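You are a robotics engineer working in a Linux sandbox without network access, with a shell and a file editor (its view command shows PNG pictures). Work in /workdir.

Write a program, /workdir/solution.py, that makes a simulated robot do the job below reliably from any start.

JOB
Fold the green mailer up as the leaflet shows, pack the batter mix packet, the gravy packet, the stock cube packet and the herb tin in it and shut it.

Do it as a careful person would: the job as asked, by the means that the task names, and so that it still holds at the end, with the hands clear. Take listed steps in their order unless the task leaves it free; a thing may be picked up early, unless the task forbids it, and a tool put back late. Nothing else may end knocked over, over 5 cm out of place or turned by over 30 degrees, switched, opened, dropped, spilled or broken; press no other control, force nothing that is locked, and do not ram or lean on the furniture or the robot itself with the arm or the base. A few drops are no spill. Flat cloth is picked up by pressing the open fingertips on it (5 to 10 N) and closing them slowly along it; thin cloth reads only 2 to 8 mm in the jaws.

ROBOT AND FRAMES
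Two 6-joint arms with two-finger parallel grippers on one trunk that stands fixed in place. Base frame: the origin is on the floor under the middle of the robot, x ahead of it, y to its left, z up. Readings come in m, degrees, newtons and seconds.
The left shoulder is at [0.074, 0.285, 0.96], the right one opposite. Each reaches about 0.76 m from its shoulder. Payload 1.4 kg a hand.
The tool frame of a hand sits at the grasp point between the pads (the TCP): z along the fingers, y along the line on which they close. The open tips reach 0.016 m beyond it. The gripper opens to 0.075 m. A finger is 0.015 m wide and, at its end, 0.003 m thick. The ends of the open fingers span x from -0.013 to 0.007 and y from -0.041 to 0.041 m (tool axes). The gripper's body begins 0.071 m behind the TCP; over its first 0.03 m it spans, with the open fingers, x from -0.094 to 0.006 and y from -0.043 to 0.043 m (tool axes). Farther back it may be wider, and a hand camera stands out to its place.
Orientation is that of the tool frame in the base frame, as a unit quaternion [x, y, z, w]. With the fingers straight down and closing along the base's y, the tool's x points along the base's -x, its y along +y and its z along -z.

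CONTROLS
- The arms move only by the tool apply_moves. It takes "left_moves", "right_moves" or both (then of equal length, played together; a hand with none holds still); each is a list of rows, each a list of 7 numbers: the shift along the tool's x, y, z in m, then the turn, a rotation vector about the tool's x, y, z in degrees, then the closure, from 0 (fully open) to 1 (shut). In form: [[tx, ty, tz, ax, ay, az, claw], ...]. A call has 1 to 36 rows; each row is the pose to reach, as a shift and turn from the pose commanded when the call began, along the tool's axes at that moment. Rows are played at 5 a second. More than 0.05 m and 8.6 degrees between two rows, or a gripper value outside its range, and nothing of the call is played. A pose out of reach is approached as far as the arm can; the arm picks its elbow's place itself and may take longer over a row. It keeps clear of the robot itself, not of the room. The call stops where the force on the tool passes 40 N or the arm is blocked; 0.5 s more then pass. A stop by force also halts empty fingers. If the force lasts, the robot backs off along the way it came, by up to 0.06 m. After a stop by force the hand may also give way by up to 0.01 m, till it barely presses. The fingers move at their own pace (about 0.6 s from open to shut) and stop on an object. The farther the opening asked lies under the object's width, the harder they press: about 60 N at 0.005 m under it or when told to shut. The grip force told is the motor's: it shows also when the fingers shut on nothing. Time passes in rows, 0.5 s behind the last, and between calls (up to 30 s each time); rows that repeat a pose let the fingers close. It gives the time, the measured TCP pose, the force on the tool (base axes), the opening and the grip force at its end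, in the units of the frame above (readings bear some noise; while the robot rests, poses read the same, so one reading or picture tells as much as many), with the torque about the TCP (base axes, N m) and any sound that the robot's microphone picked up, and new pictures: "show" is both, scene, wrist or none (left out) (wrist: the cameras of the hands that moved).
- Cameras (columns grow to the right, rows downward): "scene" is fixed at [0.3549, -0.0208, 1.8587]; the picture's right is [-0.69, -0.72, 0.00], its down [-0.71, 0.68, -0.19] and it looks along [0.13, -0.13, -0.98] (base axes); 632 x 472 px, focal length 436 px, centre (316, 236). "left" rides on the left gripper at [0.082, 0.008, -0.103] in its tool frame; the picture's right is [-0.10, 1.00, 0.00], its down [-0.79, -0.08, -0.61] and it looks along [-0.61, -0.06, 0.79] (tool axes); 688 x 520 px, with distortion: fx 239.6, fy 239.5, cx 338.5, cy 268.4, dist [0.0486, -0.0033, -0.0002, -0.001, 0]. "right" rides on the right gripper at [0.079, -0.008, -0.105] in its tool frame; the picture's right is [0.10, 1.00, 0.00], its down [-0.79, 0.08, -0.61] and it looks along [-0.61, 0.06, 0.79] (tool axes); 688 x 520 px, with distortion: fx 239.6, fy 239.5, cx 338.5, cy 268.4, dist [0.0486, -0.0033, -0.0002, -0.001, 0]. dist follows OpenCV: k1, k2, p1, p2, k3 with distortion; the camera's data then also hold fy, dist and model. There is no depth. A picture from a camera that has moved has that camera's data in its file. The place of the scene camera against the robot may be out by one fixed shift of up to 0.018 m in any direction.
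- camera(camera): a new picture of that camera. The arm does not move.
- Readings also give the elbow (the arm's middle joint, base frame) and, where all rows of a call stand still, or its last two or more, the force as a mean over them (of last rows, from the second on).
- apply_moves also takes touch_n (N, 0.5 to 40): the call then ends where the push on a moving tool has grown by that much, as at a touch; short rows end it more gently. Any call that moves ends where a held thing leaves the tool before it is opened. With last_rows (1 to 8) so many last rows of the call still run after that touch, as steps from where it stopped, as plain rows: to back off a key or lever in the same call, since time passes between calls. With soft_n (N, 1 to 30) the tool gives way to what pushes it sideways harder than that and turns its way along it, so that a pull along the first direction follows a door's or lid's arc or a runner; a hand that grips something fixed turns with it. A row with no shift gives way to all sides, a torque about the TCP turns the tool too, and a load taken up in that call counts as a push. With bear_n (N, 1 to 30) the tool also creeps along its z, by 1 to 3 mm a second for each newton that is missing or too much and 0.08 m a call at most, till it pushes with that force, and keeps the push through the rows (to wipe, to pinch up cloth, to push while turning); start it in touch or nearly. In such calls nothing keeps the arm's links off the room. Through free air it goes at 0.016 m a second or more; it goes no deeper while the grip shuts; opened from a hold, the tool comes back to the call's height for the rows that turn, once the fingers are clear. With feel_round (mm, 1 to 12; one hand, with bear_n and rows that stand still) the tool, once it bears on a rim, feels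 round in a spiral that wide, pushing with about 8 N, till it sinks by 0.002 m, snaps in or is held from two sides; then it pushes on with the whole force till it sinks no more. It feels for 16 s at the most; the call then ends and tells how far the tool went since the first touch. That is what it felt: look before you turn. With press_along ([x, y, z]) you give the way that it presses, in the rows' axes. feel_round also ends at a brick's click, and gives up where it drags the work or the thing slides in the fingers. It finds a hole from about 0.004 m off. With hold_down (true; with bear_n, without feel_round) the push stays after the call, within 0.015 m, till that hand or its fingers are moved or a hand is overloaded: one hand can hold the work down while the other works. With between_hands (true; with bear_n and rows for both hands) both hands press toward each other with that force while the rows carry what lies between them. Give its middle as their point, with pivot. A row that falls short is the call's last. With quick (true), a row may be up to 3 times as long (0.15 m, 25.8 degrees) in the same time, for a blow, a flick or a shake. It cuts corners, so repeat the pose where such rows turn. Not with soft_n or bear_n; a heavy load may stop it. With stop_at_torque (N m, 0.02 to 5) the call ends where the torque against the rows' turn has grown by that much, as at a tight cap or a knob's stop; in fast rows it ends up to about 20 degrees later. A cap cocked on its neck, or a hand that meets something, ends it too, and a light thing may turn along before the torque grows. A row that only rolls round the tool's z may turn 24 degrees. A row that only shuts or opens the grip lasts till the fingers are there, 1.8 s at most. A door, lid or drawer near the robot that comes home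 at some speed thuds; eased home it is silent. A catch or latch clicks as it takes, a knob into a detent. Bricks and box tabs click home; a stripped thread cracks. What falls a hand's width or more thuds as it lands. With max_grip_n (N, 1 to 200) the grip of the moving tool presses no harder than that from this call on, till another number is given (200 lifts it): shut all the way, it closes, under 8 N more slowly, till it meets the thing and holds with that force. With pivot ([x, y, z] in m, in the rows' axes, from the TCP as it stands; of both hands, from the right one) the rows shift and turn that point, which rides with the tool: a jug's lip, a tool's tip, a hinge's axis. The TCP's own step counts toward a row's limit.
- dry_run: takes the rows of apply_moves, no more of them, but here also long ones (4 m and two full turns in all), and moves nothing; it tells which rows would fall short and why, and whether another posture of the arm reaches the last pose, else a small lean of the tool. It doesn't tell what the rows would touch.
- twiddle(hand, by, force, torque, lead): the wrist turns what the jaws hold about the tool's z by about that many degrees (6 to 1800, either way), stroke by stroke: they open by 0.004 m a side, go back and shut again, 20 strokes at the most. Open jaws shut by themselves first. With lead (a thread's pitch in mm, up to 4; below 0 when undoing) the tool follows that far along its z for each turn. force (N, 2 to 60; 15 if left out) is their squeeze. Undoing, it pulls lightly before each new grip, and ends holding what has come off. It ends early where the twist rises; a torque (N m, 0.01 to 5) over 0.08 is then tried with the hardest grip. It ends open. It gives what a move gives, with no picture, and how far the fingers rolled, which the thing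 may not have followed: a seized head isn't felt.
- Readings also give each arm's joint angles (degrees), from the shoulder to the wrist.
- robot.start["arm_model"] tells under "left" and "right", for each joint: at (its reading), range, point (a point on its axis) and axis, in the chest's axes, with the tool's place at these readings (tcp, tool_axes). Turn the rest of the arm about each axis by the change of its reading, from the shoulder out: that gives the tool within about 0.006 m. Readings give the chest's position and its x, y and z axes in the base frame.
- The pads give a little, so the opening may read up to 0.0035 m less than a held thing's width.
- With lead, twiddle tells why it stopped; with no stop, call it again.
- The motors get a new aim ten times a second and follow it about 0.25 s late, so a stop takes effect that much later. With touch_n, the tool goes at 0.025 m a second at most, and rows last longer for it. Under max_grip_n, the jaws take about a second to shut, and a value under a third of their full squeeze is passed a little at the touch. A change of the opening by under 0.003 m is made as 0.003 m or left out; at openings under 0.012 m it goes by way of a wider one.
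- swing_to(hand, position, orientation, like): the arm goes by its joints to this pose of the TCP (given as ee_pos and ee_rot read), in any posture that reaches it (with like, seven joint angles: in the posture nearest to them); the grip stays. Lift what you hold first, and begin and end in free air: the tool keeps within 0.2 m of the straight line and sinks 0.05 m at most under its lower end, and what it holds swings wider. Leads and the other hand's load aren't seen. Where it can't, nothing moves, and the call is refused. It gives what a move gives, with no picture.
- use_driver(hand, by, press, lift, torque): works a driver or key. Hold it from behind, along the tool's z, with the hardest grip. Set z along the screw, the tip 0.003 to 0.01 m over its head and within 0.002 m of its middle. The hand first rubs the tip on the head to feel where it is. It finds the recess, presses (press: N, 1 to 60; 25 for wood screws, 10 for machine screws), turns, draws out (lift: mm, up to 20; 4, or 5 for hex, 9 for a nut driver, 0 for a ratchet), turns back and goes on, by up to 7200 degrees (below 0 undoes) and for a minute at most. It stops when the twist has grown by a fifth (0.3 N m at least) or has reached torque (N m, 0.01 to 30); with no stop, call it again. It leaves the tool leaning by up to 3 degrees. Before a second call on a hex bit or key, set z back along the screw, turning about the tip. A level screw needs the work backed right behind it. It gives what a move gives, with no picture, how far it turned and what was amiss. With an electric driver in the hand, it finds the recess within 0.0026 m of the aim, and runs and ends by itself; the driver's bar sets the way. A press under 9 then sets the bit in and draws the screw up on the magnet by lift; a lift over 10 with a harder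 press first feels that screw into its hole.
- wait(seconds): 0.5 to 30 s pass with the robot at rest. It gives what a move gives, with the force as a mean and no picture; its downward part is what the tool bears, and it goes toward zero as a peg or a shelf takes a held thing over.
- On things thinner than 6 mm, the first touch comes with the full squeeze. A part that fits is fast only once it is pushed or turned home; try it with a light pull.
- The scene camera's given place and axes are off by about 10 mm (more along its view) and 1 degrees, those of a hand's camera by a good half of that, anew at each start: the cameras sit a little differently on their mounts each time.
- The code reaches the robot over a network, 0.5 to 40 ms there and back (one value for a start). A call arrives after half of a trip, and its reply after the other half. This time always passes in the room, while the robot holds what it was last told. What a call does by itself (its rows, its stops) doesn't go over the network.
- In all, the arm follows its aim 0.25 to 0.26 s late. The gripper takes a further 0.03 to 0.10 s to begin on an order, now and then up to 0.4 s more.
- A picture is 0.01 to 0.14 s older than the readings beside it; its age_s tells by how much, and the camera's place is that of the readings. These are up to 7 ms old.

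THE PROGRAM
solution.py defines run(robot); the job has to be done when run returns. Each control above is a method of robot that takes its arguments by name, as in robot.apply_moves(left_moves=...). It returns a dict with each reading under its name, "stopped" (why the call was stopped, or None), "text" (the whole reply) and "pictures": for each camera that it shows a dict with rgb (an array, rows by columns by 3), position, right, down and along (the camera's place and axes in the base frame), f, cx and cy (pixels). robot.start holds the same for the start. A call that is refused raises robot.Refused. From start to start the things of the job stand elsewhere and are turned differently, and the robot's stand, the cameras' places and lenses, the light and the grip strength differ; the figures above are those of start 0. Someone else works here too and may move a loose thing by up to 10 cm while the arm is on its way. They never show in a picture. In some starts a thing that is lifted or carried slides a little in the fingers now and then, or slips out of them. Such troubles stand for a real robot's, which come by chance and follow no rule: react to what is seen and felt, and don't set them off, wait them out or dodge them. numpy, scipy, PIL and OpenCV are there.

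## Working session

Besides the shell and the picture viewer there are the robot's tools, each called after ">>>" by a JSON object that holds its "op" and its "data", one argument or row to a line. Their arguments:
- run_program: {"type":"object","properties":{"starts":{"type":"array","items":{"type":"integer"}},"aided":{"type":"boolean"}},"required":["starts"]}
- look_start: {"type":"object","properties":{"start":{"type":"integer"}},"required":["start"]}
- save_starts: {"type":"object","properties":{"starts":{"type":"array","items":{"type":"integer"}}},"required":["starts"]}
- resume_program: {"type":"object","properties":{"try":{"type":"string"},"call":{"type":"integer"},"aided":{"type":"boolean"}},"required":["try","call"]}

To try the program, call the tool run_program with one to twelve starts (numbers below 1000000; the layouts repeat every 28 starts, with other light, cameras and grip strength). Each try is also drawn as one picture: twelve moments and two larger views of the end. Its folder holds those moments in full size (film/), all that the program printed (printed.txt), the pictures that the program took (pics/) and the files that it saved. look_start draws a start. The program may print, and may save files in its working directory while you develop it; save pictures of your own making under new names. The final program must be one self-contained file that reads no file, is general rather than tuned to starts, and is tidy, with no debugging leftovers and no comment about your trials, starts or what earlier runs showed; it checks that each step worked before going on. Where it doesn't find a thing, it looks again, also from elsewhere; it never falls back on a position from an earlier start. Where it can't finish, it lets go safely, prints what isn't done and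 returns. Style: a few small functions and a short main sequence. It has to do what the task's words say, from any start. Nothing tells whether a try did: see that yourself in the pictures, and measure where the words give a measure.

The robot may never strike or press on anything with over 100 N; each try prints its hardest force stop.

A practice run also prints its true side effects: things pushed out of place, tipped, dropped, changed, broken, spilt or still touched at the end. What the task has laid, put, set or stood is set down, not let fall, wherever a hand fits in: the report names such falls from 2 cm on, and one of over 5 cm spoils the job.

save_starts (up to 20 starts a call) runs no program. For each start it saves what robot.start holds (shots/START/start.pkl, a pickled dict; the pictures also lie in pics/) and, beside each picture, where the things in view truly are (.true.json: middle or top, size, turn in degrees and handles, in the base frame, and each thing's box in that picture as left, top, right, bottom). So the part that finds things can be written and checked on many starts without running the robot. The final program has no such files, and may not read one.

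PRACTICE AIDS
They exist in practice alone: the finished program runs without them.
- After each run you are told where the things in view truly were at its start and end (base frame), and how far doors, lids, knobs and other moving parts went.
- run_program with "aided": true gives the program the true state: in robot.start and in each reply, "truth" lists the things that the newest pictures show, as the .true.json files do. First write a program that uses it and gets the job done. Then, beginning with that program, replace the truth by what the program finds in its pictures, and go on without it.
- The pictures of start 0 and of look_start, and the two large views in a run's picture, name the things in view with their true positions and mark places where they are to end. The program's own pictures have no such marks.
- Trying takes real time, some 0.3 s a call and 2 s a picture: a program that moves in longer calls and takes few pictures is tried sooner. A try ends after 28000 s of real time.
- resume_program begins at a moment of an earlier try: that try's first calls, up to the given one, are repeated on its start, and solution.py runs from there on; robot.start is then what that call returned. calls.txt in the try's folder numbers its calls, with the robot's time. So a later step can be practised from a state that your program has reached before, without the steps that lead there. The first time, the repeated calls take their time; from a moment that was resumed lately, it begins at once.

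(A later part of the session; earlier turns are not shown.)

View /workdir/view/tin_142.png

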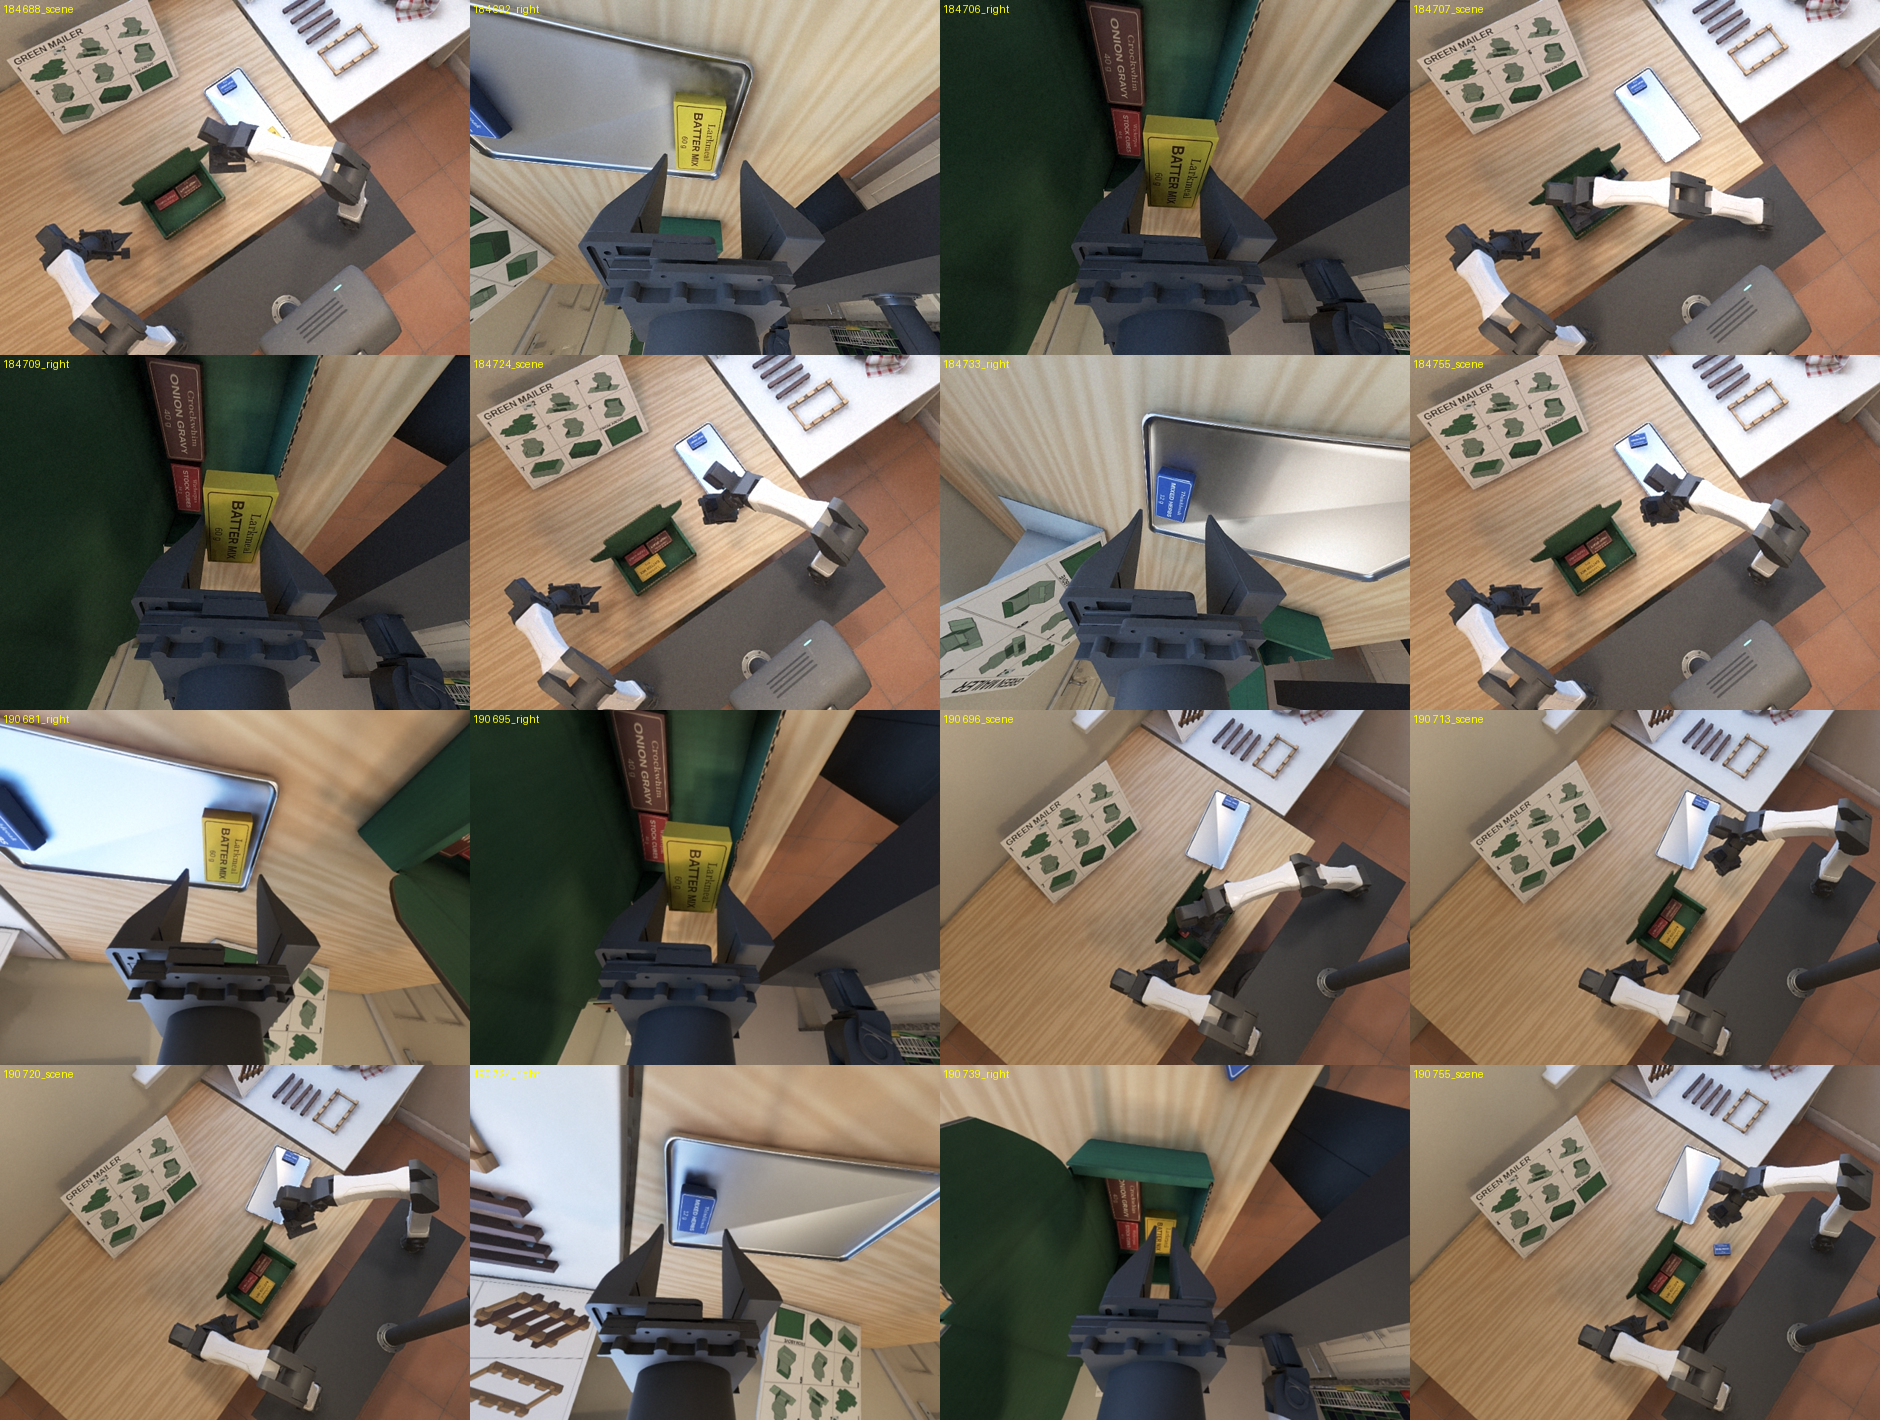

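>>> {"op": "run_program", "data": {
  "starts": [194,195,196,197,198,199,200,201,202,203,204,205]
}}

```text
start 194: the program ran to its end; ended at 1280 s after 920 calls; force stops 0; side effects: none; picture: runs/143_start194/film.png
truly, at the start (base frame, m): green mailer middle [0.388, 0.104, 0.741], turned -56.0 degrees; batter mix packet middle [0.546, -0.287, 0.755], turned -73.0 degrees; green mailer inside top [0.391, 0.106, 0.743], turned -56.0 degrees; gravy packet middle [0.474, -0.305, 0.754], turned -78.0 degrees; stock cube packet middle [0.402, -0.323, 0.753], turned -74.0 degrees; herb tin middle [0.331, -0.342, 0.754], turned -79.0 degrees; green mailer front wall middle [0.306, 0.049, 0.741], turned to 0.0 degrees (shut 90.0, open 0.0); small steel tray middle [0.441, -0.314, 0.746], turned -76.0 degrees; green mailer right front ear middle [0.382, -0.062, 0.741], turned to -0.0 degrees (shut 90.0, open 0.0); green mailer left front ear middle [0.231, 0.161, 0.741], turned to -0.0 degrees (shut 90.0, open 0.0); green mailer right outer wall middle [0.466, -0.013, 0.741], turned to 0.0 degrees (shut 90.0, open 0.0); green mailer right wall top middle [0.486, -0.043, 0.741], turned to 0.0 degrees (shut 90.0, open 0.0); green mailer left outer wall middle [0.309, 0.221, 0.741], turned to 0.0 degrees (shut 90.0, open 0.0); green mailer right inner wall middle [0.506, -0.072, 0.741], turned to 0.0 degrees (shut 90.0, open 0.0); green mailer left wall top middle [0.289, 0.251, 0.741], turned to 0.0 degrees (shut 90.0, open 0.0); green mailer back wall middle [0.47, 0.159, 0.741], turned to -0.0 degrees (shut 90.0, open 0.0)
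truly, at the end (base frame, m): green mailer middle [0.392, 0.18, 0.741], turned -90.0 degrees; green mailer left wall top middle [0.392, 0.285, 0.807], turned to 82.7 degrees (shut 90.0, open 0.0); green mailer left outer wall middle [0.392, 0.288, 0.774], turned to 89.6 degrees (shut 90.0, open 0.0); green mailer left lid wing middle [0.392, 0.277, 0.78], turned to 89.1 degrees (shut 90.0, open 0.0); green mailer left inner wall middle [0.392, 0.281, 0.775], turned to 96.6 degrees (shut 90.0, open 0.0); green mailer right wall top middle [0.392, 0.075, 0.807], turned to 86.2 degrees (shut 90.0, open 0.0); green mailer right outer wall middle [0.392, 0.071, 0.774], turned to 89.6 degrees (shut 90.0, open 0.0); green mailer right lid wing middle [0.392, 0.082, 0.78], turned to 89.1 degrees (shut 90.0, open 0.0); green mailer right inner wall middle [0.392, 0.078, 0.775], turned to 93.1 degrees (shut 90.0, open 0.0); green mailer lid middle [0.393, 0.18, 0.804], turned to 90.9 degrees (shut 90.0, open 0.0); green mailer front wall middle [0.325, 0.18, 0.774], turned to 89.2 degrees (shut 90.0, open 0.0); green mailer tuck flap middle [0.328, 0.18, 0.773], turned to 88.8 degrees (shut 90.0, open 0.0); green mailer back wall middle [0.458, 0.18, 0.774], turned to 91.2 degrees (shut 90.0, open 0.0); small steel tray middle [0.441, -0.313, 0.746], turned -76.0 degrees
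truly, parts that move: green mailer front wall turns from 90 (shut) to 0 (open) degrees: 0 at the start, 0 to 155.2 on the way, 89.2 at the end; green mailer right front ear turns from 90 (shut) to 0 (open) degrees: -0 at the start, -56.5 to 155.2 on the way, 89.6 at the end; green mailer left front ear turns from 90 (shut) to 0 (open) degrees: -0 at the start, -58.9 to 155.5 on the way, 89.6 at the end; green mailer right outer wall turns from 90 (shut) to 0 (open) degrees: 0 at the start, 0 to 90.4 on the way, 89.6 at the end; green mailer right wall top turns from 90 (shut) to 0 (open) degrees: 0 at the start, -1.1 to 98.2 on the way, 86.2 at the end; green mailer left outer wall turns from 90 (shut) to 0 (open) degrees: 0 at the start, 0 to 90.4 on the way, 89.6 at the end; green mailer right inner wall turns from 90 (shut) to 0 (open) degrees: 0 at the start, -0.9 to 99.8 on the way, 93.1 at the end; green mailer left wall top turns from 90 (shut) to 0 (open) degrees: 0 at the start, 0 to 99.6 on the way, 82.7 at the end
The mailer is folded, packed and shut.

start 195: the program ran to its end; ended at 1242 s after 915 calls; force stops 0; side effects: none; picture: runs/143_start195/film.png
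truly, at the start (base frame, m): green mailer middle [0.372, 0.143, 0.741], turned -79.0 degrees; batter mix packet middle [0.325, -0.185, 0.755], turned -17.0 degrees; green mailer inside top [0.376, 0.144, 0.743], turned -79.0 degrees; gravy packet middle [0.299, -0.254, 0.754], turned -22.0 degrees; stock cube packet middle [0.274, -0.324, 0.753], turned -18.0 degrees; herb tin middle [0.248, -0.393, 0.754], turned -23.0 degrees; green mailer right front ear middle [0.301, -0.007, 0.741], turned to -0.0 degrees (shut 90.0, open 0.0); green mailer front wall middle [0.275, 0.125, 0.741], turned to 0.0 degrees (shut 90.0, open 0.0); green mailer right outer wall middle [0.398, 0.005, 0.741], turned to 0.0 degrees (shut 90.0, open 0.0); green mailer right wall top middle [0.405, -0.03, 0.741], turned to 0.0 degrees (shut 90.0, open 0.0); small steel tray middle [0.287, -0.286, 0.746], turned -20.0 degrees; green mailer right inner wall middle [0.411, -0.065, 0.741], turned to 0.0 degrees (shut 90.0, open 0.0); green mailer right back ear middle [0.493, 0.029, 0.741], turned to 0.0 degrees (shut 90.0, open 0.0); green mailer back wall middle [0.469, 0.162, 0.741], turned to -0.0 degrees (shut 90.0, open 0.0); green mailer left front ear middle [0.251, 0.258, 0.741], turned to -0.0 degrees (shut 90.0, open 0.0); green mailer left outer wall middle [0.346, 0.282, 0.741], turned to 0.0 degrees (shut 90.0, open 0.0)
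truly, at the end (base frame, m): green mailer left wall top middle [0.388, 0.287, 0.807], turned to 81.5 degrees (shut 90.0, open 0.0); green mailer left outer wall middle [0.388, 0.29, 0.774], turned to 89.6 degrees (shut 90.0, open 0.0); green mailer left lid wing middle [0.387, 0.279, 0.78], turned to 89.1 degrees (shut 90.0, open 0.0); green mailer left inner wall middle [0.387, 0.283, 0.775], turned to 97.8 degrees (shut 90.0, open 0.0); green mailer right wall top middle [0.383, 0.077, 0.807], turned to 81.9 degrees (shut 90.0, open 0.0); green mailer right outer wall middle [0.383, 0.073, 0.774], turned to 89.6 degrees (shut 90.0, open 0.0); green mailer right inner wall middle [0.383, 0.08, 0.775], turned to 97.4 degrees (shut 90.0, open 0.0); green mailer right lid wing middle [0.383, 0.086, 0.78], turned to 92.0 degrees (shut 90.0, open 0.0); green mailer lid middle [0.385, 0.182, 0.804], turned to 90.9 degrees (shut 90.0, open 0.0); green mailer front wall middle [0.318, 0.183, 0.774], turned to 89.2 degrees (shut 90.0, open 0.0); green mailer tuck flap middle [0.321, 0.183, 0.773], turned to 88.8 degrees (shut 90.0, open 0.0); green mailer back wall middle [0.451, 0.18, 0.774], turned to 91.2 degrees (shut 90.0, open 0.0); small steel tray middle [0.287, -0.286, 0.746], turned -20.0 degrees
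truly, parts that move: green mailer right front ear turns from 90 (shut) to 0 (open) degrees: -0 at the start, -59.2 to 156.5 on the way, 89.6 at the end; green mailer front wall turns from 90 (shut) to 0 (open) degrees: 0 at the start, 0 to 156 on the way, 89.2 at the end; green mailer right outer wall turns from 90 (shut) to 0 (open) degrees: 0 at the start, 0 to 90.4 on the way, 89.6 at the end; green mailer right wall top turns from 90 (shut) to 0 (open) degrees: 0 at the start, -1 to 99.8 on the way, 81.9 at the end; green mailer right inner wall turns from 90 (shut) to 0 (open) degrees: 0 at the start, -0.9 to 111.1 on the way, 97.4 at the end; green mailer right back ear turns from 90 (shut) to 0 (open) degrees: 0 at the start, -60.3 to 154.5 on the way, 89.6 at the end; green mailer back wall turns from 90 (shut) to 0 (open) degrees: -0 at the start, -0.1 to 157.1 on the way, 91.2 at the end; green mailer left front ear turns from 90 (shut) to 0 (open) degrees: -0 at the start, -61.4 to 159.3 on the way, 89.6 at the end
The mailer is folded, packed and shut.

start 196: the program ran to its end; ended at 1260 s after 927 calls; force stops 0; side effects: none; picture: runs/143_start196/film.png
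truly, at the start (base frame, m): green mailer middle [0.436, 0.118, 0.741], turned -87.0 degrees; batter mix packet middle [0.554, -0.396, 0.755], turned -133.0 degrees; green mailer inside top [0.44, 0.118, 0.743], turned -87.0 degrees; gravy packet middle [0.502, -0.343, 0.754], turned -138.0 degrees; stock cube packet middle [0.45, -0.29, 0.753], turned -134.0 degrees; herb tin middle [0.399, -0.238, 0.754], turned -139.0 degrees; green mailer right front ear middle [0.345, -0.021, 0.741], turned to -0.0 degrees (shut 90.0, open 0.0); green mailer front wall middle [0.337, 0.113, 0.741], turned to 0.0 degrees (shut 90.0, open 0.0); green mailer right outer wall middle [0.443, -0.023, 0.741], turned to 0.0 degrees (shut 90.0, open 0.0); green mailer right wall top middle [0.445, -0.059, 0.741], turned to 0.0 degrees (shut 90.0, open 0.0); green mailer right inner wall middle [0.446, -0.094, 0.741], turned to 0.0 degrees (shut 90.0, open 0.0); green mailer left front ear middle [0.332, 0.248, 0.741], turned to -0.0 degrees (shut 90.0, open 0.0); small steel tray middle [0.478, -0.319, 0.746], turned -136.0 degrees; green mailer right back ear middle [0.54, -0.012, 0.741], turned to 0.0 degrees (shut 90.0, open 0.0); green mailer back wall middle [0.535, 0.123, 0.741], turned to -0.0 degrees (shut 90.0, open 0.0); green mailer left outer wall middle [0.429, 0.259, 0.741], turned to 0.0 degrees (shut 90.0, open 0.0)
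truly, at the end (base frame, m): green mailer left wall top middle [0.382, 0.276, 0.807], turned to 81.6 degrees (shut 90.0, open 0.0); green mailer left outer wall middle [0.383, 0.279, 0.774], turned to 89.6 degrees (shut 90.0, open 0.0); green mailer left lid wing middle [0.382, 0.266, 0.78], turned to 92.4 degrees (shut 90.0, open 0.0); green mailer left inner wall middle [0.382, 0.272, 0.775], turned to 97.7 degrees (shut 90.0, open 0.0); green mailer right wall top middle [0.38, 0.065, 0.807], turned to 80.8 degrees (shut 90.0, open 0.0); green mailer right outer wall middle [0.38, 0.062, 0.774], turned to 89.6 degrees (shut 90.0, open 0.0); green mailer right inner wall middle [0.38, 0.069, 0.776], turned to 98.5 degrees (shut 90.0, open 0.0); green mailer right lid wing middle [0.379, 0.073, 0.78], turned to 89.6 degrees (shut 90.0, open 0.0); green mailer lid middle [0.381, 0.17, 0.804], turned to 90.9 degrees (shut 90.0, open 0.0); green mailer front wall middle [0.314, 0.171, 0.774], turned to 89.2 degrees (shut 90.0, open 0.0); green mailer tuck flap middle [0.317, 0.171, 0.773], turned to 88.8 degrees (shut 90.0, open 0.0); green mailer back wall middle [0.447, 0.17, 0.774], turned to 91.2 degrees (shut 90.0, open 0.0); small steel tray middle [0.478, -0.319, 0.746], turned -136.0 degrees
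truly, parts that move: green mailer right front ear turns from 90 (shut) to 0 (open) degrees: -0 at the start, -68.5 to 156.5 on the way, 89.6 at the end; green mailer front wall turns from 90 (shut) to 0 (open) degrees: 0 at the start, 0 to 158.2 on the way, 89.2 at the end; green mailer right outer wall turns from 90 (shut) to 0 (open) degrees: 0 at the start, -0.1 to 90.5 on the way, 89.6 at the end; green mailer right wall top turns from 90 (shut) to 0 (open) degrees: 0 at the start, -1.2 to 99.7 on the way, 80.8 at the end; green mailer right inner wall turns from 90 (shut) to 0 (open) degrees: 0 at the start, -1 to 110.4 on the way, 98.5 at the end; green mailer left front ear turns from 90 (shut) to 0 (open) degrees: -0 at the start, -68.5 to 156.4 on the way, 89.6 at the end; green mailer right back ear turns from 90 (shut) to 0 (open) degrees: 0 at the start, -59.8 to 152.4 on the way, 90 at the end; green mailer back wall turns from 90 (shut) to 0 (open) degrees: -0 at the start, -0 to 157.5 on the way, 91.2 at the end
The mailer is folded, packed and shut.

start 197: the program ran to its end; ended at 1294 s after 949 calls; force stops 0; side effects: none; picture: runs/143_start197/film.png
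truly, at the start (base frame, m): green mailer middle [0.416, 0.127, 0.741], turned -109.0 degrees; batter mix packet middle [0.386, -0.205, 0.755], turned 83.0 degrees; green mailer inside top [0.42, 0.126, 0.743], turned -109.0 degrees; gravy packet middle [0.459, -0.218, 0.754], turned 78.0 degrees; stock cube packet middle [0.532, -0.231, 0.753], turned 82.0 degrees; herb tin middle [0.605, -0.245, 0.754], turned 77.0 degrees; green mailer right front ear middle [0.279, 0.032, 0.741], turned to -0.0 degrees (shut 90.0, open 0.0); green mailer right outer wall middle [0.37, -0.006, 0.741], turned to 0.0 degrees (shut 90.0, open 0.0); green mailer right wall top middle [0.358, -0.04, 0.741], turned to 0.0 degrees (shut 90.0, open 0.0); green mailer front wall middle [0.323, 0.16, 0.741], turned to 0.0 degrees (shut 90.0, open 0.0); green mailer right inner wall middle [0.346, -0.073, 0.741], turned to 0.0 degrees (shut 90.0, open 0.0); small steel tray middle [0.492, -0.224, 0.746], turned 80.0 degrees; green mailer right back ear middle [0.464, -0.033, 0.741], turned to 0.0 degrees (shut 90.0, open 0.0); green mailer back wall middle [0.51, 0.094, 0.741], turned to -0.0 degrees (shut 90.0, open 0.0); green mailer left front ear middle [0.368, 0.287, 0.741], turned to -0.0 degrees (shut 90.0, open 0.0); green mailer left outer wall middle [0.462, 0.26, 0.741], turned to 0.0 degrees (shut 90.0, open 0.0)
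truly, at the end (base frame, m): green mailer middle [0.383, 0.195, 0.741], turned -87.0 degrees; green mailer left wall top middle [0.378, 0.301, 0.807], turned to 81.2 degrees (shut 90.0, open 0.0); green mailer left outer wall middle [0.378, 0.304, 0.774], turned to 89.6 degrees (shut 90.0, open 0.0); green mailer left lid wing middle [0.378, 0.293, 0.78], turned to 89.2 degrees (shut 90.0, open 0.0); green mailer left inner wall middle [0.378, 0.297, 0.776], turned to 98.1 degrees (shut 90.0, open 0.0); green mailer right wall top middle [0.387, 0.09, 0.807], turned to 88.9 degrees (shut 90.0, open 0.0); green mailer right outer wall middle [0.388, 0.087, 0.774], turned to 89.6 degrees (shut 90.0, open 0.0); green mailer right inner wall middle [0.387, 0.094, 0.775], turned to 90.5 degrees (shut 90.0, open 0.0); green mailer right lid wing middle [0.387, 0.099, 0.78], turned to 92.1 degrees (shut 90.0, open 0.0); green mailer lid middle [0.383, 0.195, 0.804], turned to 90.9 degrees (shut 90.0, open 0.0); green mailer front wall middle [0.316, 0.192, 0.774], turned to 89.2 degrees (shut 90.0, open 0.0); green mailer tuck flap middle [0.319, 0.193, 0.773], turned to 88.8 degrees (shut 90.0, open 0.0); green mailer back wall middle [0.448, 0.198, 0.774], turned to 91.2 degrees (shut 90.0, open 0.0); small steel tray middle [0.493, -0.224, 0.746], turned 80.0 degrees
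truly, parts that move: green mailer right front ear turns from 90 (shut) to 0 (open) degrees: -0 at the start, -57.6 to 156.9 on the way, 89.6 at the end; green mailer right outer wall turns from 90 (shut) to 0 (open) degrees: 0 at the start, 0 to 90.4 on the way, 89.6 at the end; green mailer right wall top turns from 90 (shut) to 0 (open) degrees: 0 at the start, 0 to 98.2 on the way, 88.9 at the end; green mailer front wall turns from 90 (shut) to 0 (open) degrees: 0 at the start, 0 to 156.4 on the way, 89.2 at the end; green mailer right inner wall turns from 90 (shut) to 0 (open) degrees: 0 at the start, 0 to 102.1 on the way, 90.5 at the end; green mailer right back ear turns from 90 (shut) to 0 (open) degrees: 0 at the start, -59.3 to 154.5 on the way, 90 at the end; green mailer back wall turns from 90 (shut) to 0 (open) degrees: -0 at the start, -0 to 157.2 on the way, 91.2 at the end; green mailer left front ear turns from 90 (shut) to 0 (open) degrees: -0 at the start, -62.9 to 163.2 on the way, 89.6 at the end
Stopped in slide_blank: a fingertip came down past the table's edge
The mailer is folded, packed and shut.

start 198: the program ran to its end; ended at 1431 s after 1054 calls; force stops 1, the hardest at 40 N; side effects: none; picture: runs/143_start198/film.png
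truly, at the start (base frame, m): green mailer middle [0.401, 0.178, 0.741], turned -127.0 degrees; batter mix packet middle [0.578, -0.393, 0.755], turned -154.0 degrees; green mailer inside top [0.404, 0.176, 0.743], turned -127.0 degrees; gravy packet middle [0.548, -0.325, 0.754], turned -159.0 degrees; stock cube packet middle [0.519, -0.257, 0.753], turned -155.0 degrees; herb tin middle [0.49, -0.189, 0.754], turned -160.0 degrees; green mailer right wall top middle [0.295, 0.037, 0.741], turned to 0.0 degrees (shut 90.0, open 0.0); green mailer right outer wall middle [0.317, 0.065, 0.741], turned to 0.0 degrees (shut 90.0, open 0.0); green mailer right front ear middle [0.242, 0.129, 0.741], turned to -0.0 degrees (shut 90.0, open 0.0); green mailer right inner wall middle [0.274, 0.008, 0.741], turned to 0.0 degrees (shut 90.0, open 0.0); green mailer right back ear middle [0.399, 0.012, 0.741], turned to 0.0 degrees (shut 90.0, open 0.0); green mailer front wall middle [0.322, 0.237, 0.741], turned to 0.0 degrees (shut 90.0, open 0.0); green mailer back wall middle [0.48, 0.119, 0.741], turned to -0.0 degrees (shut 90.0, open 0.0); pot stand frame middle [0.505, -0.715, 0.749], turned -90.0 degrees; green mailer right lid wing middle [0.487, -0.037, 0.741], turned to 0.0 degrees (shut 90.0, open 0.0); green mailer lid middle [0.558, 0.061, 0.741], turned to 0.0 degrees (shut 90.0, open 0.0)
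truly, at the end (base frame, m): green mailer left wall top middle [0.381, 0.293, 0.807], turned to 82.0 degrees (shut 90.0, open 0.0); green mailer left outer wall middle [0.381, 0.296, 0.774], turned to 89.6 degrees (shut 90.0, open 0.0); green mailer left lid wing middle [0.382, 0.284, 0.78], turned to 91.9 degrees (shut 90.0, open 0.0); green mailer left inner wall middle [0.382, 0.289, 0.775], turned to 97.3 degrees (shut 90.0, open 0.0); green mailer right wall top middle [0.395, 0.083, 0.806], turned to 93.8 degrees (shut 90.0, open 0.0); green mailer right outer wall middle [0.395, 0.079, 0.774], turned to 89.6 degrees (shut 90.0, open 0.0); green mailer right inner wall middle [0.395, 0.087, 0.774], turned to 85.5 degrees (shut 90.0, open 0.0); green mailer right lid wing middle [0.394, 0.093, 0.78], turned to 94.7 degrees (shut 90.0, open 0.0); green mailer lid middle [0.389, 0.188, 0.804], turned to 90.9 degrees (shut 90.0, open 0.0); green mailer front wall middle [0.321, 0.183, 0.774], turned to 89.2 degrees (shut 90.0, open 0.0); green mailer tuck flap middle [0.324, 0.184, 0.773], turned to 88.8 degrees (shut 90.0, open 0.0); green mailer back wall middle [0.454, 0.192, 0.774], turned to 91.2 degrees (shut 90.0, open 0.0); small steel tray middle [0.535, -0.294, 0.746], turned -157.0 degrees
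truly, parts that move: green mailer right wall top turns from 90 (shut) to 0 (open) degrees: 0 at the start, -1.1 to 98.9 on the way, 93.8 at the end; green mailer right outer wall turns from 90 (shut) to 0 (open) degrees: 0 at the start, 0 to 90.4 on the way, 89.6 at the end; green mailer right front ear turns from 90 (shut) to 0 (open) degrees: -0 at the start, -60.4 to 158.7 on the way, 89.6 at the end; green mailer right inner wall turns from 90 (shut) to 0 (open) degrees: 0 at the start, -1 to 104.9 on the way, 85.5 at the end; green mailer right back ear turns from 90 (shut) to 0 (open) degrees: 0 at the start, -62.7 to 158.5 on the way, 90 at the end; green mailer front wall turns from 90 (shut) to 0 (open) degrees: 0 at the start, 0 to 157.7 on the way, 89.2 at the end; green mailer back wall turns from 90 (shut) to 0 (open) degrees: -0 at the start, -0 to 158.3 on the way, 91.2 at the end; green mailer right lid wing turns from 90 (shut) to 0 (open) degrees: 0 at the start, 0 to 164 on the way, 94.7 at the end
Stopped in lift_front_edge: stopped in row 2 (left hand): the force on the tool passed its limit at 40 N (the readings are from after the stop); the commanded pose is now the measured one
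Stopped in raise_front: the pictures don't show the mailer as expected
The mailer is folded, packed and shut.

start 199: the program ran to its end; ended at 1343 s after 980 calls; force stops 0; side effects: none; picture: runs/143_start199/film.png
truly, at the start (base frame, m): green mailer middle [0.414, 0.246, 0.741], turned -85.0 degrees; batter mix packet middle [0.499, -0.104, 0.755], turned -40.0 degrees; green mailer inside top [0.418, 0.246, 0.743], turned -85.0 degrees; gravy packet middle [0.448, -0.158, 0.754], turned -45.0 degrees; stock cube packet middle [0.398, -0.212, 0.753], turned -41.0 degrees; herb tin middle [0.347, -0.266, 0.754], turned -46.0 degrees; green mailer front wall middle [0.315, 0.237, 0.741], turned to 0.0 degrees (shut 90.0, open 0.0); green mailer right front ear middle [0.328, 0.103, 0.741], turned to -0.0 degrees (shut 90.0, open 0.0); green mailer right outer wall middle [0.426, 0.106, 0.741], turned to 0.0 degrees (shut 90.0, open 0.0); green mailer right wall top middle [0.43, 0.07, 0.741], turned to 0.0 degrees (shut 90.0, open 0.0); green mailer right inner wall middle [0.433, 0.035, 0.741], turned to 0.0 degrees (shut 90.0, open 0.0); green mailer back wall middle [0.512, 0.255, 0.741], turned to -0.0 degrees (shut 90.0, open 0.0); green mailer right back ear middle [0.523, 0.121, 0.741], turned to 0.0 degrees (shut 90.0, open 0.0); small steel tray middle [0.425, -0.183, 0.746], turned -43.0 degrees; green mailer left front ear middle [0.304, 0.372, 0.741], turned to -0.0 degrees (shut 90.0, open 0.0); green mailer left outer wall middle [0.401, 0.387, 0.741], turned to 0.0 degrees (shut 90.0, open 0.0)
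truly, at the end (base frame, m): green mailer left wall top middle [0.386, 0.295, 0.807], turned to 84.8 degrees (shut 90.0, open 0.0); green mailer left outer wall middle [0.386, 0.298, 0.774], turned to 89.6 degrees (shut 90.0, open 0.0); green mailer left lid wing middle [0.386, 0.287, 0.78], turned to 89.1 degrees (shut 90.0, open 0.0); green mailer left inner wall middle [0.386, 0.291, 0.775], turned to 94.5 degrees (shut 90.0, open 0.0); green mailer right wall top middle [0.393, 0.085, 0.807], turned to 85.7 degrees (shut 90.0, open 0.0); green mailer right outer wall middle [0.394, 0.082, 0.774], turned to 89.6 degrees (shut 90.0, open 0.0); green mailer right lid wing middle [0.393, 0.093, 0.78], turned to 89.1 degrees (shut 90.0, open 0.0); green mailer right inner wall middle [0.393, 0.089, 0.775], turned to 93.7 degrees (shut 90.0, open 0.0); green mailer lid middle [0.39, 0.19, 0.804], turned to 90.9 degrees (shut 90.0, open 0.0); small steel tray middle [0.425, -0.183, 0.746], turned -43.0 degrees; green mailer front wall middle [0.323, 0.188, 0.774], turned to 89.2 degrees (shut 90.0, open 0.0); green mailer tuck flap middle [0.326, 0.188, 0.773], turned to 88.8 degrees (shut 90.0, open 0.0); green mailer back wall middle [0.455, 0.192, 0.774], turned to 91.2 degrees (shut 90.0, open 0.0)
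truly, parts that move: green mailer front wall turns from 90 (shut) to 0 (open) degrees: 0 at the start, 0 to 154.9 on the way, 89.2 at the end; green mailer right front ear turns from 90 (shut) to 0 (open) degrees: -0 at the start, -56.5 to 156.5 on the way, 89.6 at the end; green mailer right outer wall turns from 90 (shut) to 0 (open) degrees: 0 at the start, 0 to 90.4 on the way, 89.6 at the end; green mailer right wall top turns from 90 (shut) to 0 (open) degrees: 0 at the start, 0 to 92.8 on the way, 85.7 at the end; green mailer right inner wall turns from 90 (shut) to 0 (open) degrees: 0 at the start, -0.1 to 97.2 on the way, 93.7 at the end; green mailer back wall turns from 90 (shut) to 0 (open) degrees: -0 at the start, -0.1 to 155.1 on the way, 91.2 at the end; green mailer right back ear turns from 90 (shut) to 0 (open) degrees: 0 at the start, -53.5 to 150.5 on the way, 90 at the end; green mailer left front ear turns from 90 (shut) to 0 (open) degrees: -0 at the start, -57.9 to 154.9 on the way, 89.6 at the end
The mailer is folded, packed and shut.

start 200: the program ran to its end; ended at 1246 s after 915 calls; force stops 0; side effects: none; picture: runs/143_start200/film.png
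truly, at the start (base frame, m): green mailer middle [0.298, 0.075, 0.741], turned -42.0 degrees; batter mix packet middle [0.422, -0.267, 0.755], turned 45.0 degrees; green mailer inside top [0.3, 0.078, 0.743], turned -42.0 degrees; gravy packet middle [0.471, -0.322, 0.754], turned 40.0 degrees; stock cube packet middle [0.52, -0.377, 0.753], turned 44.0 degrees; herb tin middle [0.57, -0.432, 0.754], turned 39.0 degrees; green mailer front wall middle [0.232, 0.002, 0.741], turned to 0.0 degrees (shut 90.0, open 0.0); green mailer right front ear middle [0.332, -0.087, 0.741], turned to -0.0 degrees (shut 90.0, open 0.0); green mailer right outer wall middle [0.402, -0.019, 0.741], turned to 0.0 degrees (shut 90.0, open 0.0); green mailer back wall middle [0.364, 0.149, 0.741], turned to -0.0 degrees (shut 90.0, open 0.0); green mailer left front ear middle [0.132, 0.093, 0.741], turned to -0.0 degrees (shut 90.0, open 0.0); green mailer right wall top middle [0.429, -0.043, 0.741], turned to 0.0 degrees (shut 90.0, open 0.0); green mailer left outer wall middle [0.193, 0.17, 0.741], turned to 0.0 degrees (shut 90.0, open 0.0); green mailer right back ear middle [0.463, 0.058, 0.741], turned to 0.0 degrees (shut 90.0, open 0.0); green mailer right inner wall middle [0.455, -0.067, 0.741], turned to 0.0 degrees (shut 90.0, open 0.0); green mailer left wall top middle [0.166, 0.194, 0.741], turned to 0.0 degrees (shut 90.0, open 0.0)
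truly, at the end (base frame, m): green mailer left wall top middle [0.38, 0.288, 0.807], turned to 82.4 degrees (shut 90.0, open 0.0); green mailer left lid wing middle [0.381, 0.28, 0.78], turned to 89.1 degrees (shut 90.0, open 0.0); green mailer left outer wall middle [0.38, 0.291, 0.774], turned to 89.6 degrees (shut 90.0, open 0.0); green mailer left inner wall middle [0.381, 0.284, 0.775], turned to 96.9 degrees (shut 90.0, open 0.0); green mailer right wall top middle [0.393, 0.078, 0.807], turned to 85.1 degrees (shut 90.0, open 0.0); green mailer right outer wall middle [0.394, 0.074, 0.774], turned to 89.6 degrees (shut 90.0, open 0.0); green mailer right inner wall middle [0.393, 0.081, 0.775], turned to 94.2 degrees (shut 90.0, open 0.0); green mailer right lid wing middle [0.393, 0.086, 0.78], turned to 89.8 degrees (shut 90.0, open 0.0); green mailer lid middle [0.387, 0.183, 0.804], turned to 90.9 degrees (shut 90.0, open 0.0); green mailer front wall middle [0.32, 0.178, 0.774], turned to 89.2 degrees (shut 90.0, open 0.0); green mailer tuck flap middle [0.323, 0.179, 0.773], turned to 88.8 degrees (shut 90.0, open 0.0); green mailer back wall middle [0.453, 0.187, 0.774], turned to 91.2 degrees (shut 90.0, open 0.0); small steel tray middle [0.494, -0.347, 0.746], turned 42.0 degrees
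truly, parts that move: green mailer front wall turns from 90 (shut) to 0 (open) degrees: 0 at the start, 0 to 154.8 on the way, 89.2 at the end; green mailer right front ear turns from 90 (shut) to 0 (open) degrees: -0 at the start, -53.4 to 155.8 on the way, 89.6 at the end; green mailer right outer wall turns from 90 (shut) to 0 (open) degrees: 0 at the start, 0 to 90.4 on the way, 89.6 at the end; green mailer back wall turns from 90 (shut) to 0 (open) degrees: -0 at the start, -0 to 156.6 on the way, 91.2 at the end; green mailer left front ear turns from 90 (shut) to 0 (open) degrees: -0 at the start, -57.6 to 156.2 on the way, 89.6 at the end; green mailer right wall top turns from 90 (shut) to 0 (open) degrees: 0 at the start, -0.7 to 99.7 on the way, 85.1 at the end; green mailer left outer wall turns from 90 (shut) to 0 (open) degrees: 0 at the start, 0 to 90.4 on the way, 89.6 at the end; green mailer right back ear turns from 90 (shut) to 0 (open) degrees: 0 at the start, -56.8 to 153 on the way, 90 at the end
The mailer is folded, packed and shut.

start 201: the program ran to its end; ended at 304 s after 212 calls; force stops 0; side effects: kit box front is still touched; picture: runs/143_start201/film.png
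truly, at the start (base frame, m): green mailer middle [0.449, 0.132, 0.741], turned -125.0 degrees; batter mix packet middle [0.492, -0.162, 0.755], turned -18.0 degrees; green mailer inside top [0.453, 0.13, 0.743], turned -125.0 degrees; gravy packet middle [0.465, -0.231, 0.754], turned -23.0 degrees; stock cube packet middle [0.438, -0.3, 0.753], turned -19.0 degrees; herb tin middle [0.412, -0.369, 0.754], turned -24.0 degrees; green mailer right front ear middle [0.292, 0.077, 0.741], turned to -0.0 degrees (shut 90.0, open 0.0); small steel tray middle [0.453, -0.263, 0.746], turned -21.0 degrees; green mailer right outer wall middle [0.369, 0.016, 0.741], turned to 0.0 degrees (shut 90.0, open 0.0); green mailer right wall top middle [0.349, -0.014, 0.741], turned to 0.0 degrees (shut 90.0, open 0.0); green mailer right inner wall middle [0.329, -0.043, 0.741], turned to 0.0 degrees (shut 90.0, open 0.0); green mailer front wall middle [0.368, 0.188, 0.741], turned to 0.0 degrees (shut 90.0, open 0.0); green mailer right back ear middle [0.453, -0.034, 0.741], turned to 0.0 degrees (shut 90.0, open 0.0); green mailer right lid wing middle [0.543, -0.08, 0.741], turned to 0.0 degrees (shut 90.0, open 0.0); green mailer back wall middle [0.531, 0.076, 0.741], turned to -0.0 degrees (shut 90.0, open 0.0); green mailer left front ear middle [0.445, 0.299, 0.741], turned to -0.0 degrees (shut 90.0, open 0.0)
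truly, at the end (base frame, m): green mailer middle [0.383, 0.396, 0.842], turned 36.0 degrees; batter mix packet middle [0.492, -0.162, 0.755], turned -18.0 degrees; green mailer inside top [0.381, 0.4, 0.843], turned 36.0 degrees; gravy packet middle [0.465, -0.231, 0.754], turned -23.0 degrees; stock cube packet middle [0.438, -0.3, 0.753], turned -19.0 degrees; herb tin middle [0.412, -0.369, 0.754], turned -24.0 degrees; green mailer left front ear middle [0.364, 0.309, 0.961], turned to -26.0 degrees (shut 90.0, open 0.0); green mailer left outer wall middle [0.304, 0.339, 0.944], turned to -0.8 degrees (shut 90.0, open 0.0); green mailer front wall middle [0.427, 0.368, 0.861], turned to 123.5 degrees (shut 90.0, open 0.0); green mailer left wall top middle [0.283, 0.325, 0.97], turned to 0.2 degrees (shut 90.0, open 0.0); green mailer left inner wall middle [0.264, 0.31, 0.995], turned to 0.0 degrees (shut 90.0, open 0.0); green mailer left back ear middle [0.252, 0.422, 0.942], turned to 0.0 degrees (shut 90.0, open 0.0); green mailer back wall middle [0.327, 0.478, 0.844], turned to 5.2 degrees (shut 90.0, open 0.0); green mailer right front ear middle [0.512, 0.414, 0.771], turned to -29.3 degrees (shut 90.0, open 0.0); green mailer right outer wall middle [0.468, 0.458, 0.753], turned to 27.2 degrees (shut 90.0, open 0.0); green mailer left lid wing middle [0.213, 0.516, 0.943], turned to 21.1 degrees (shut 90.0, open 0.0)
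truly, parts that move: green mailer right front ear turns from 90 (shut) to 0 (open) degrees: -0 at the start, -54.6 to -0 on the way, -29.3 at the end; green mailer right outer wall turns from 90 (shut) to 0 (open) degrees: 0 at the start, 0 to 27.2 on the way, 27.2 at the end; green mailer right wall top turns from 90 (shut) to 0 (open) degrees: 0 at the start, 0 to 0 on the way, 0 at the end; green mailer right inner wall turns from 90 (shut) to 0 (open) degrees: 0 at the start, 0 to 0 on the way, 0 at the end; green mailer front wall turns from 90 (shut) to 0 (open) degrees: 0 at the start, 0 to 154.2 on the way, 123.5 at the end; green mailer right back ear turns from 90 (shut) to 0 (open) degrees: 0 at the start, 0 to 0 on the way, 0 at the end; green mailer right lid wing turns from 90 (shut) to 0 (open) degrees: 0 at the start, 0 to 0 on the way, 0 at the end; green mailer back wall turns from 90 (shut) to 0 (open) degrees: -0 at the start, -0 to 75.9 on the way, 5.2 at the end
Stopped in slide_blank: a fingertip came down past the table's edge
Gave up (the mailer isn't to be seen). Not done: fold the back wall; fold the ears in; fold the side walls; pack the packets and the tin; fold the lid's wings; fold the tuck flap and shut the lid

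start 202: the program ran to its end; ended at 1292 s after 941 calls; force stops 0; side effects: none; picture: runs/143_start202/film.png
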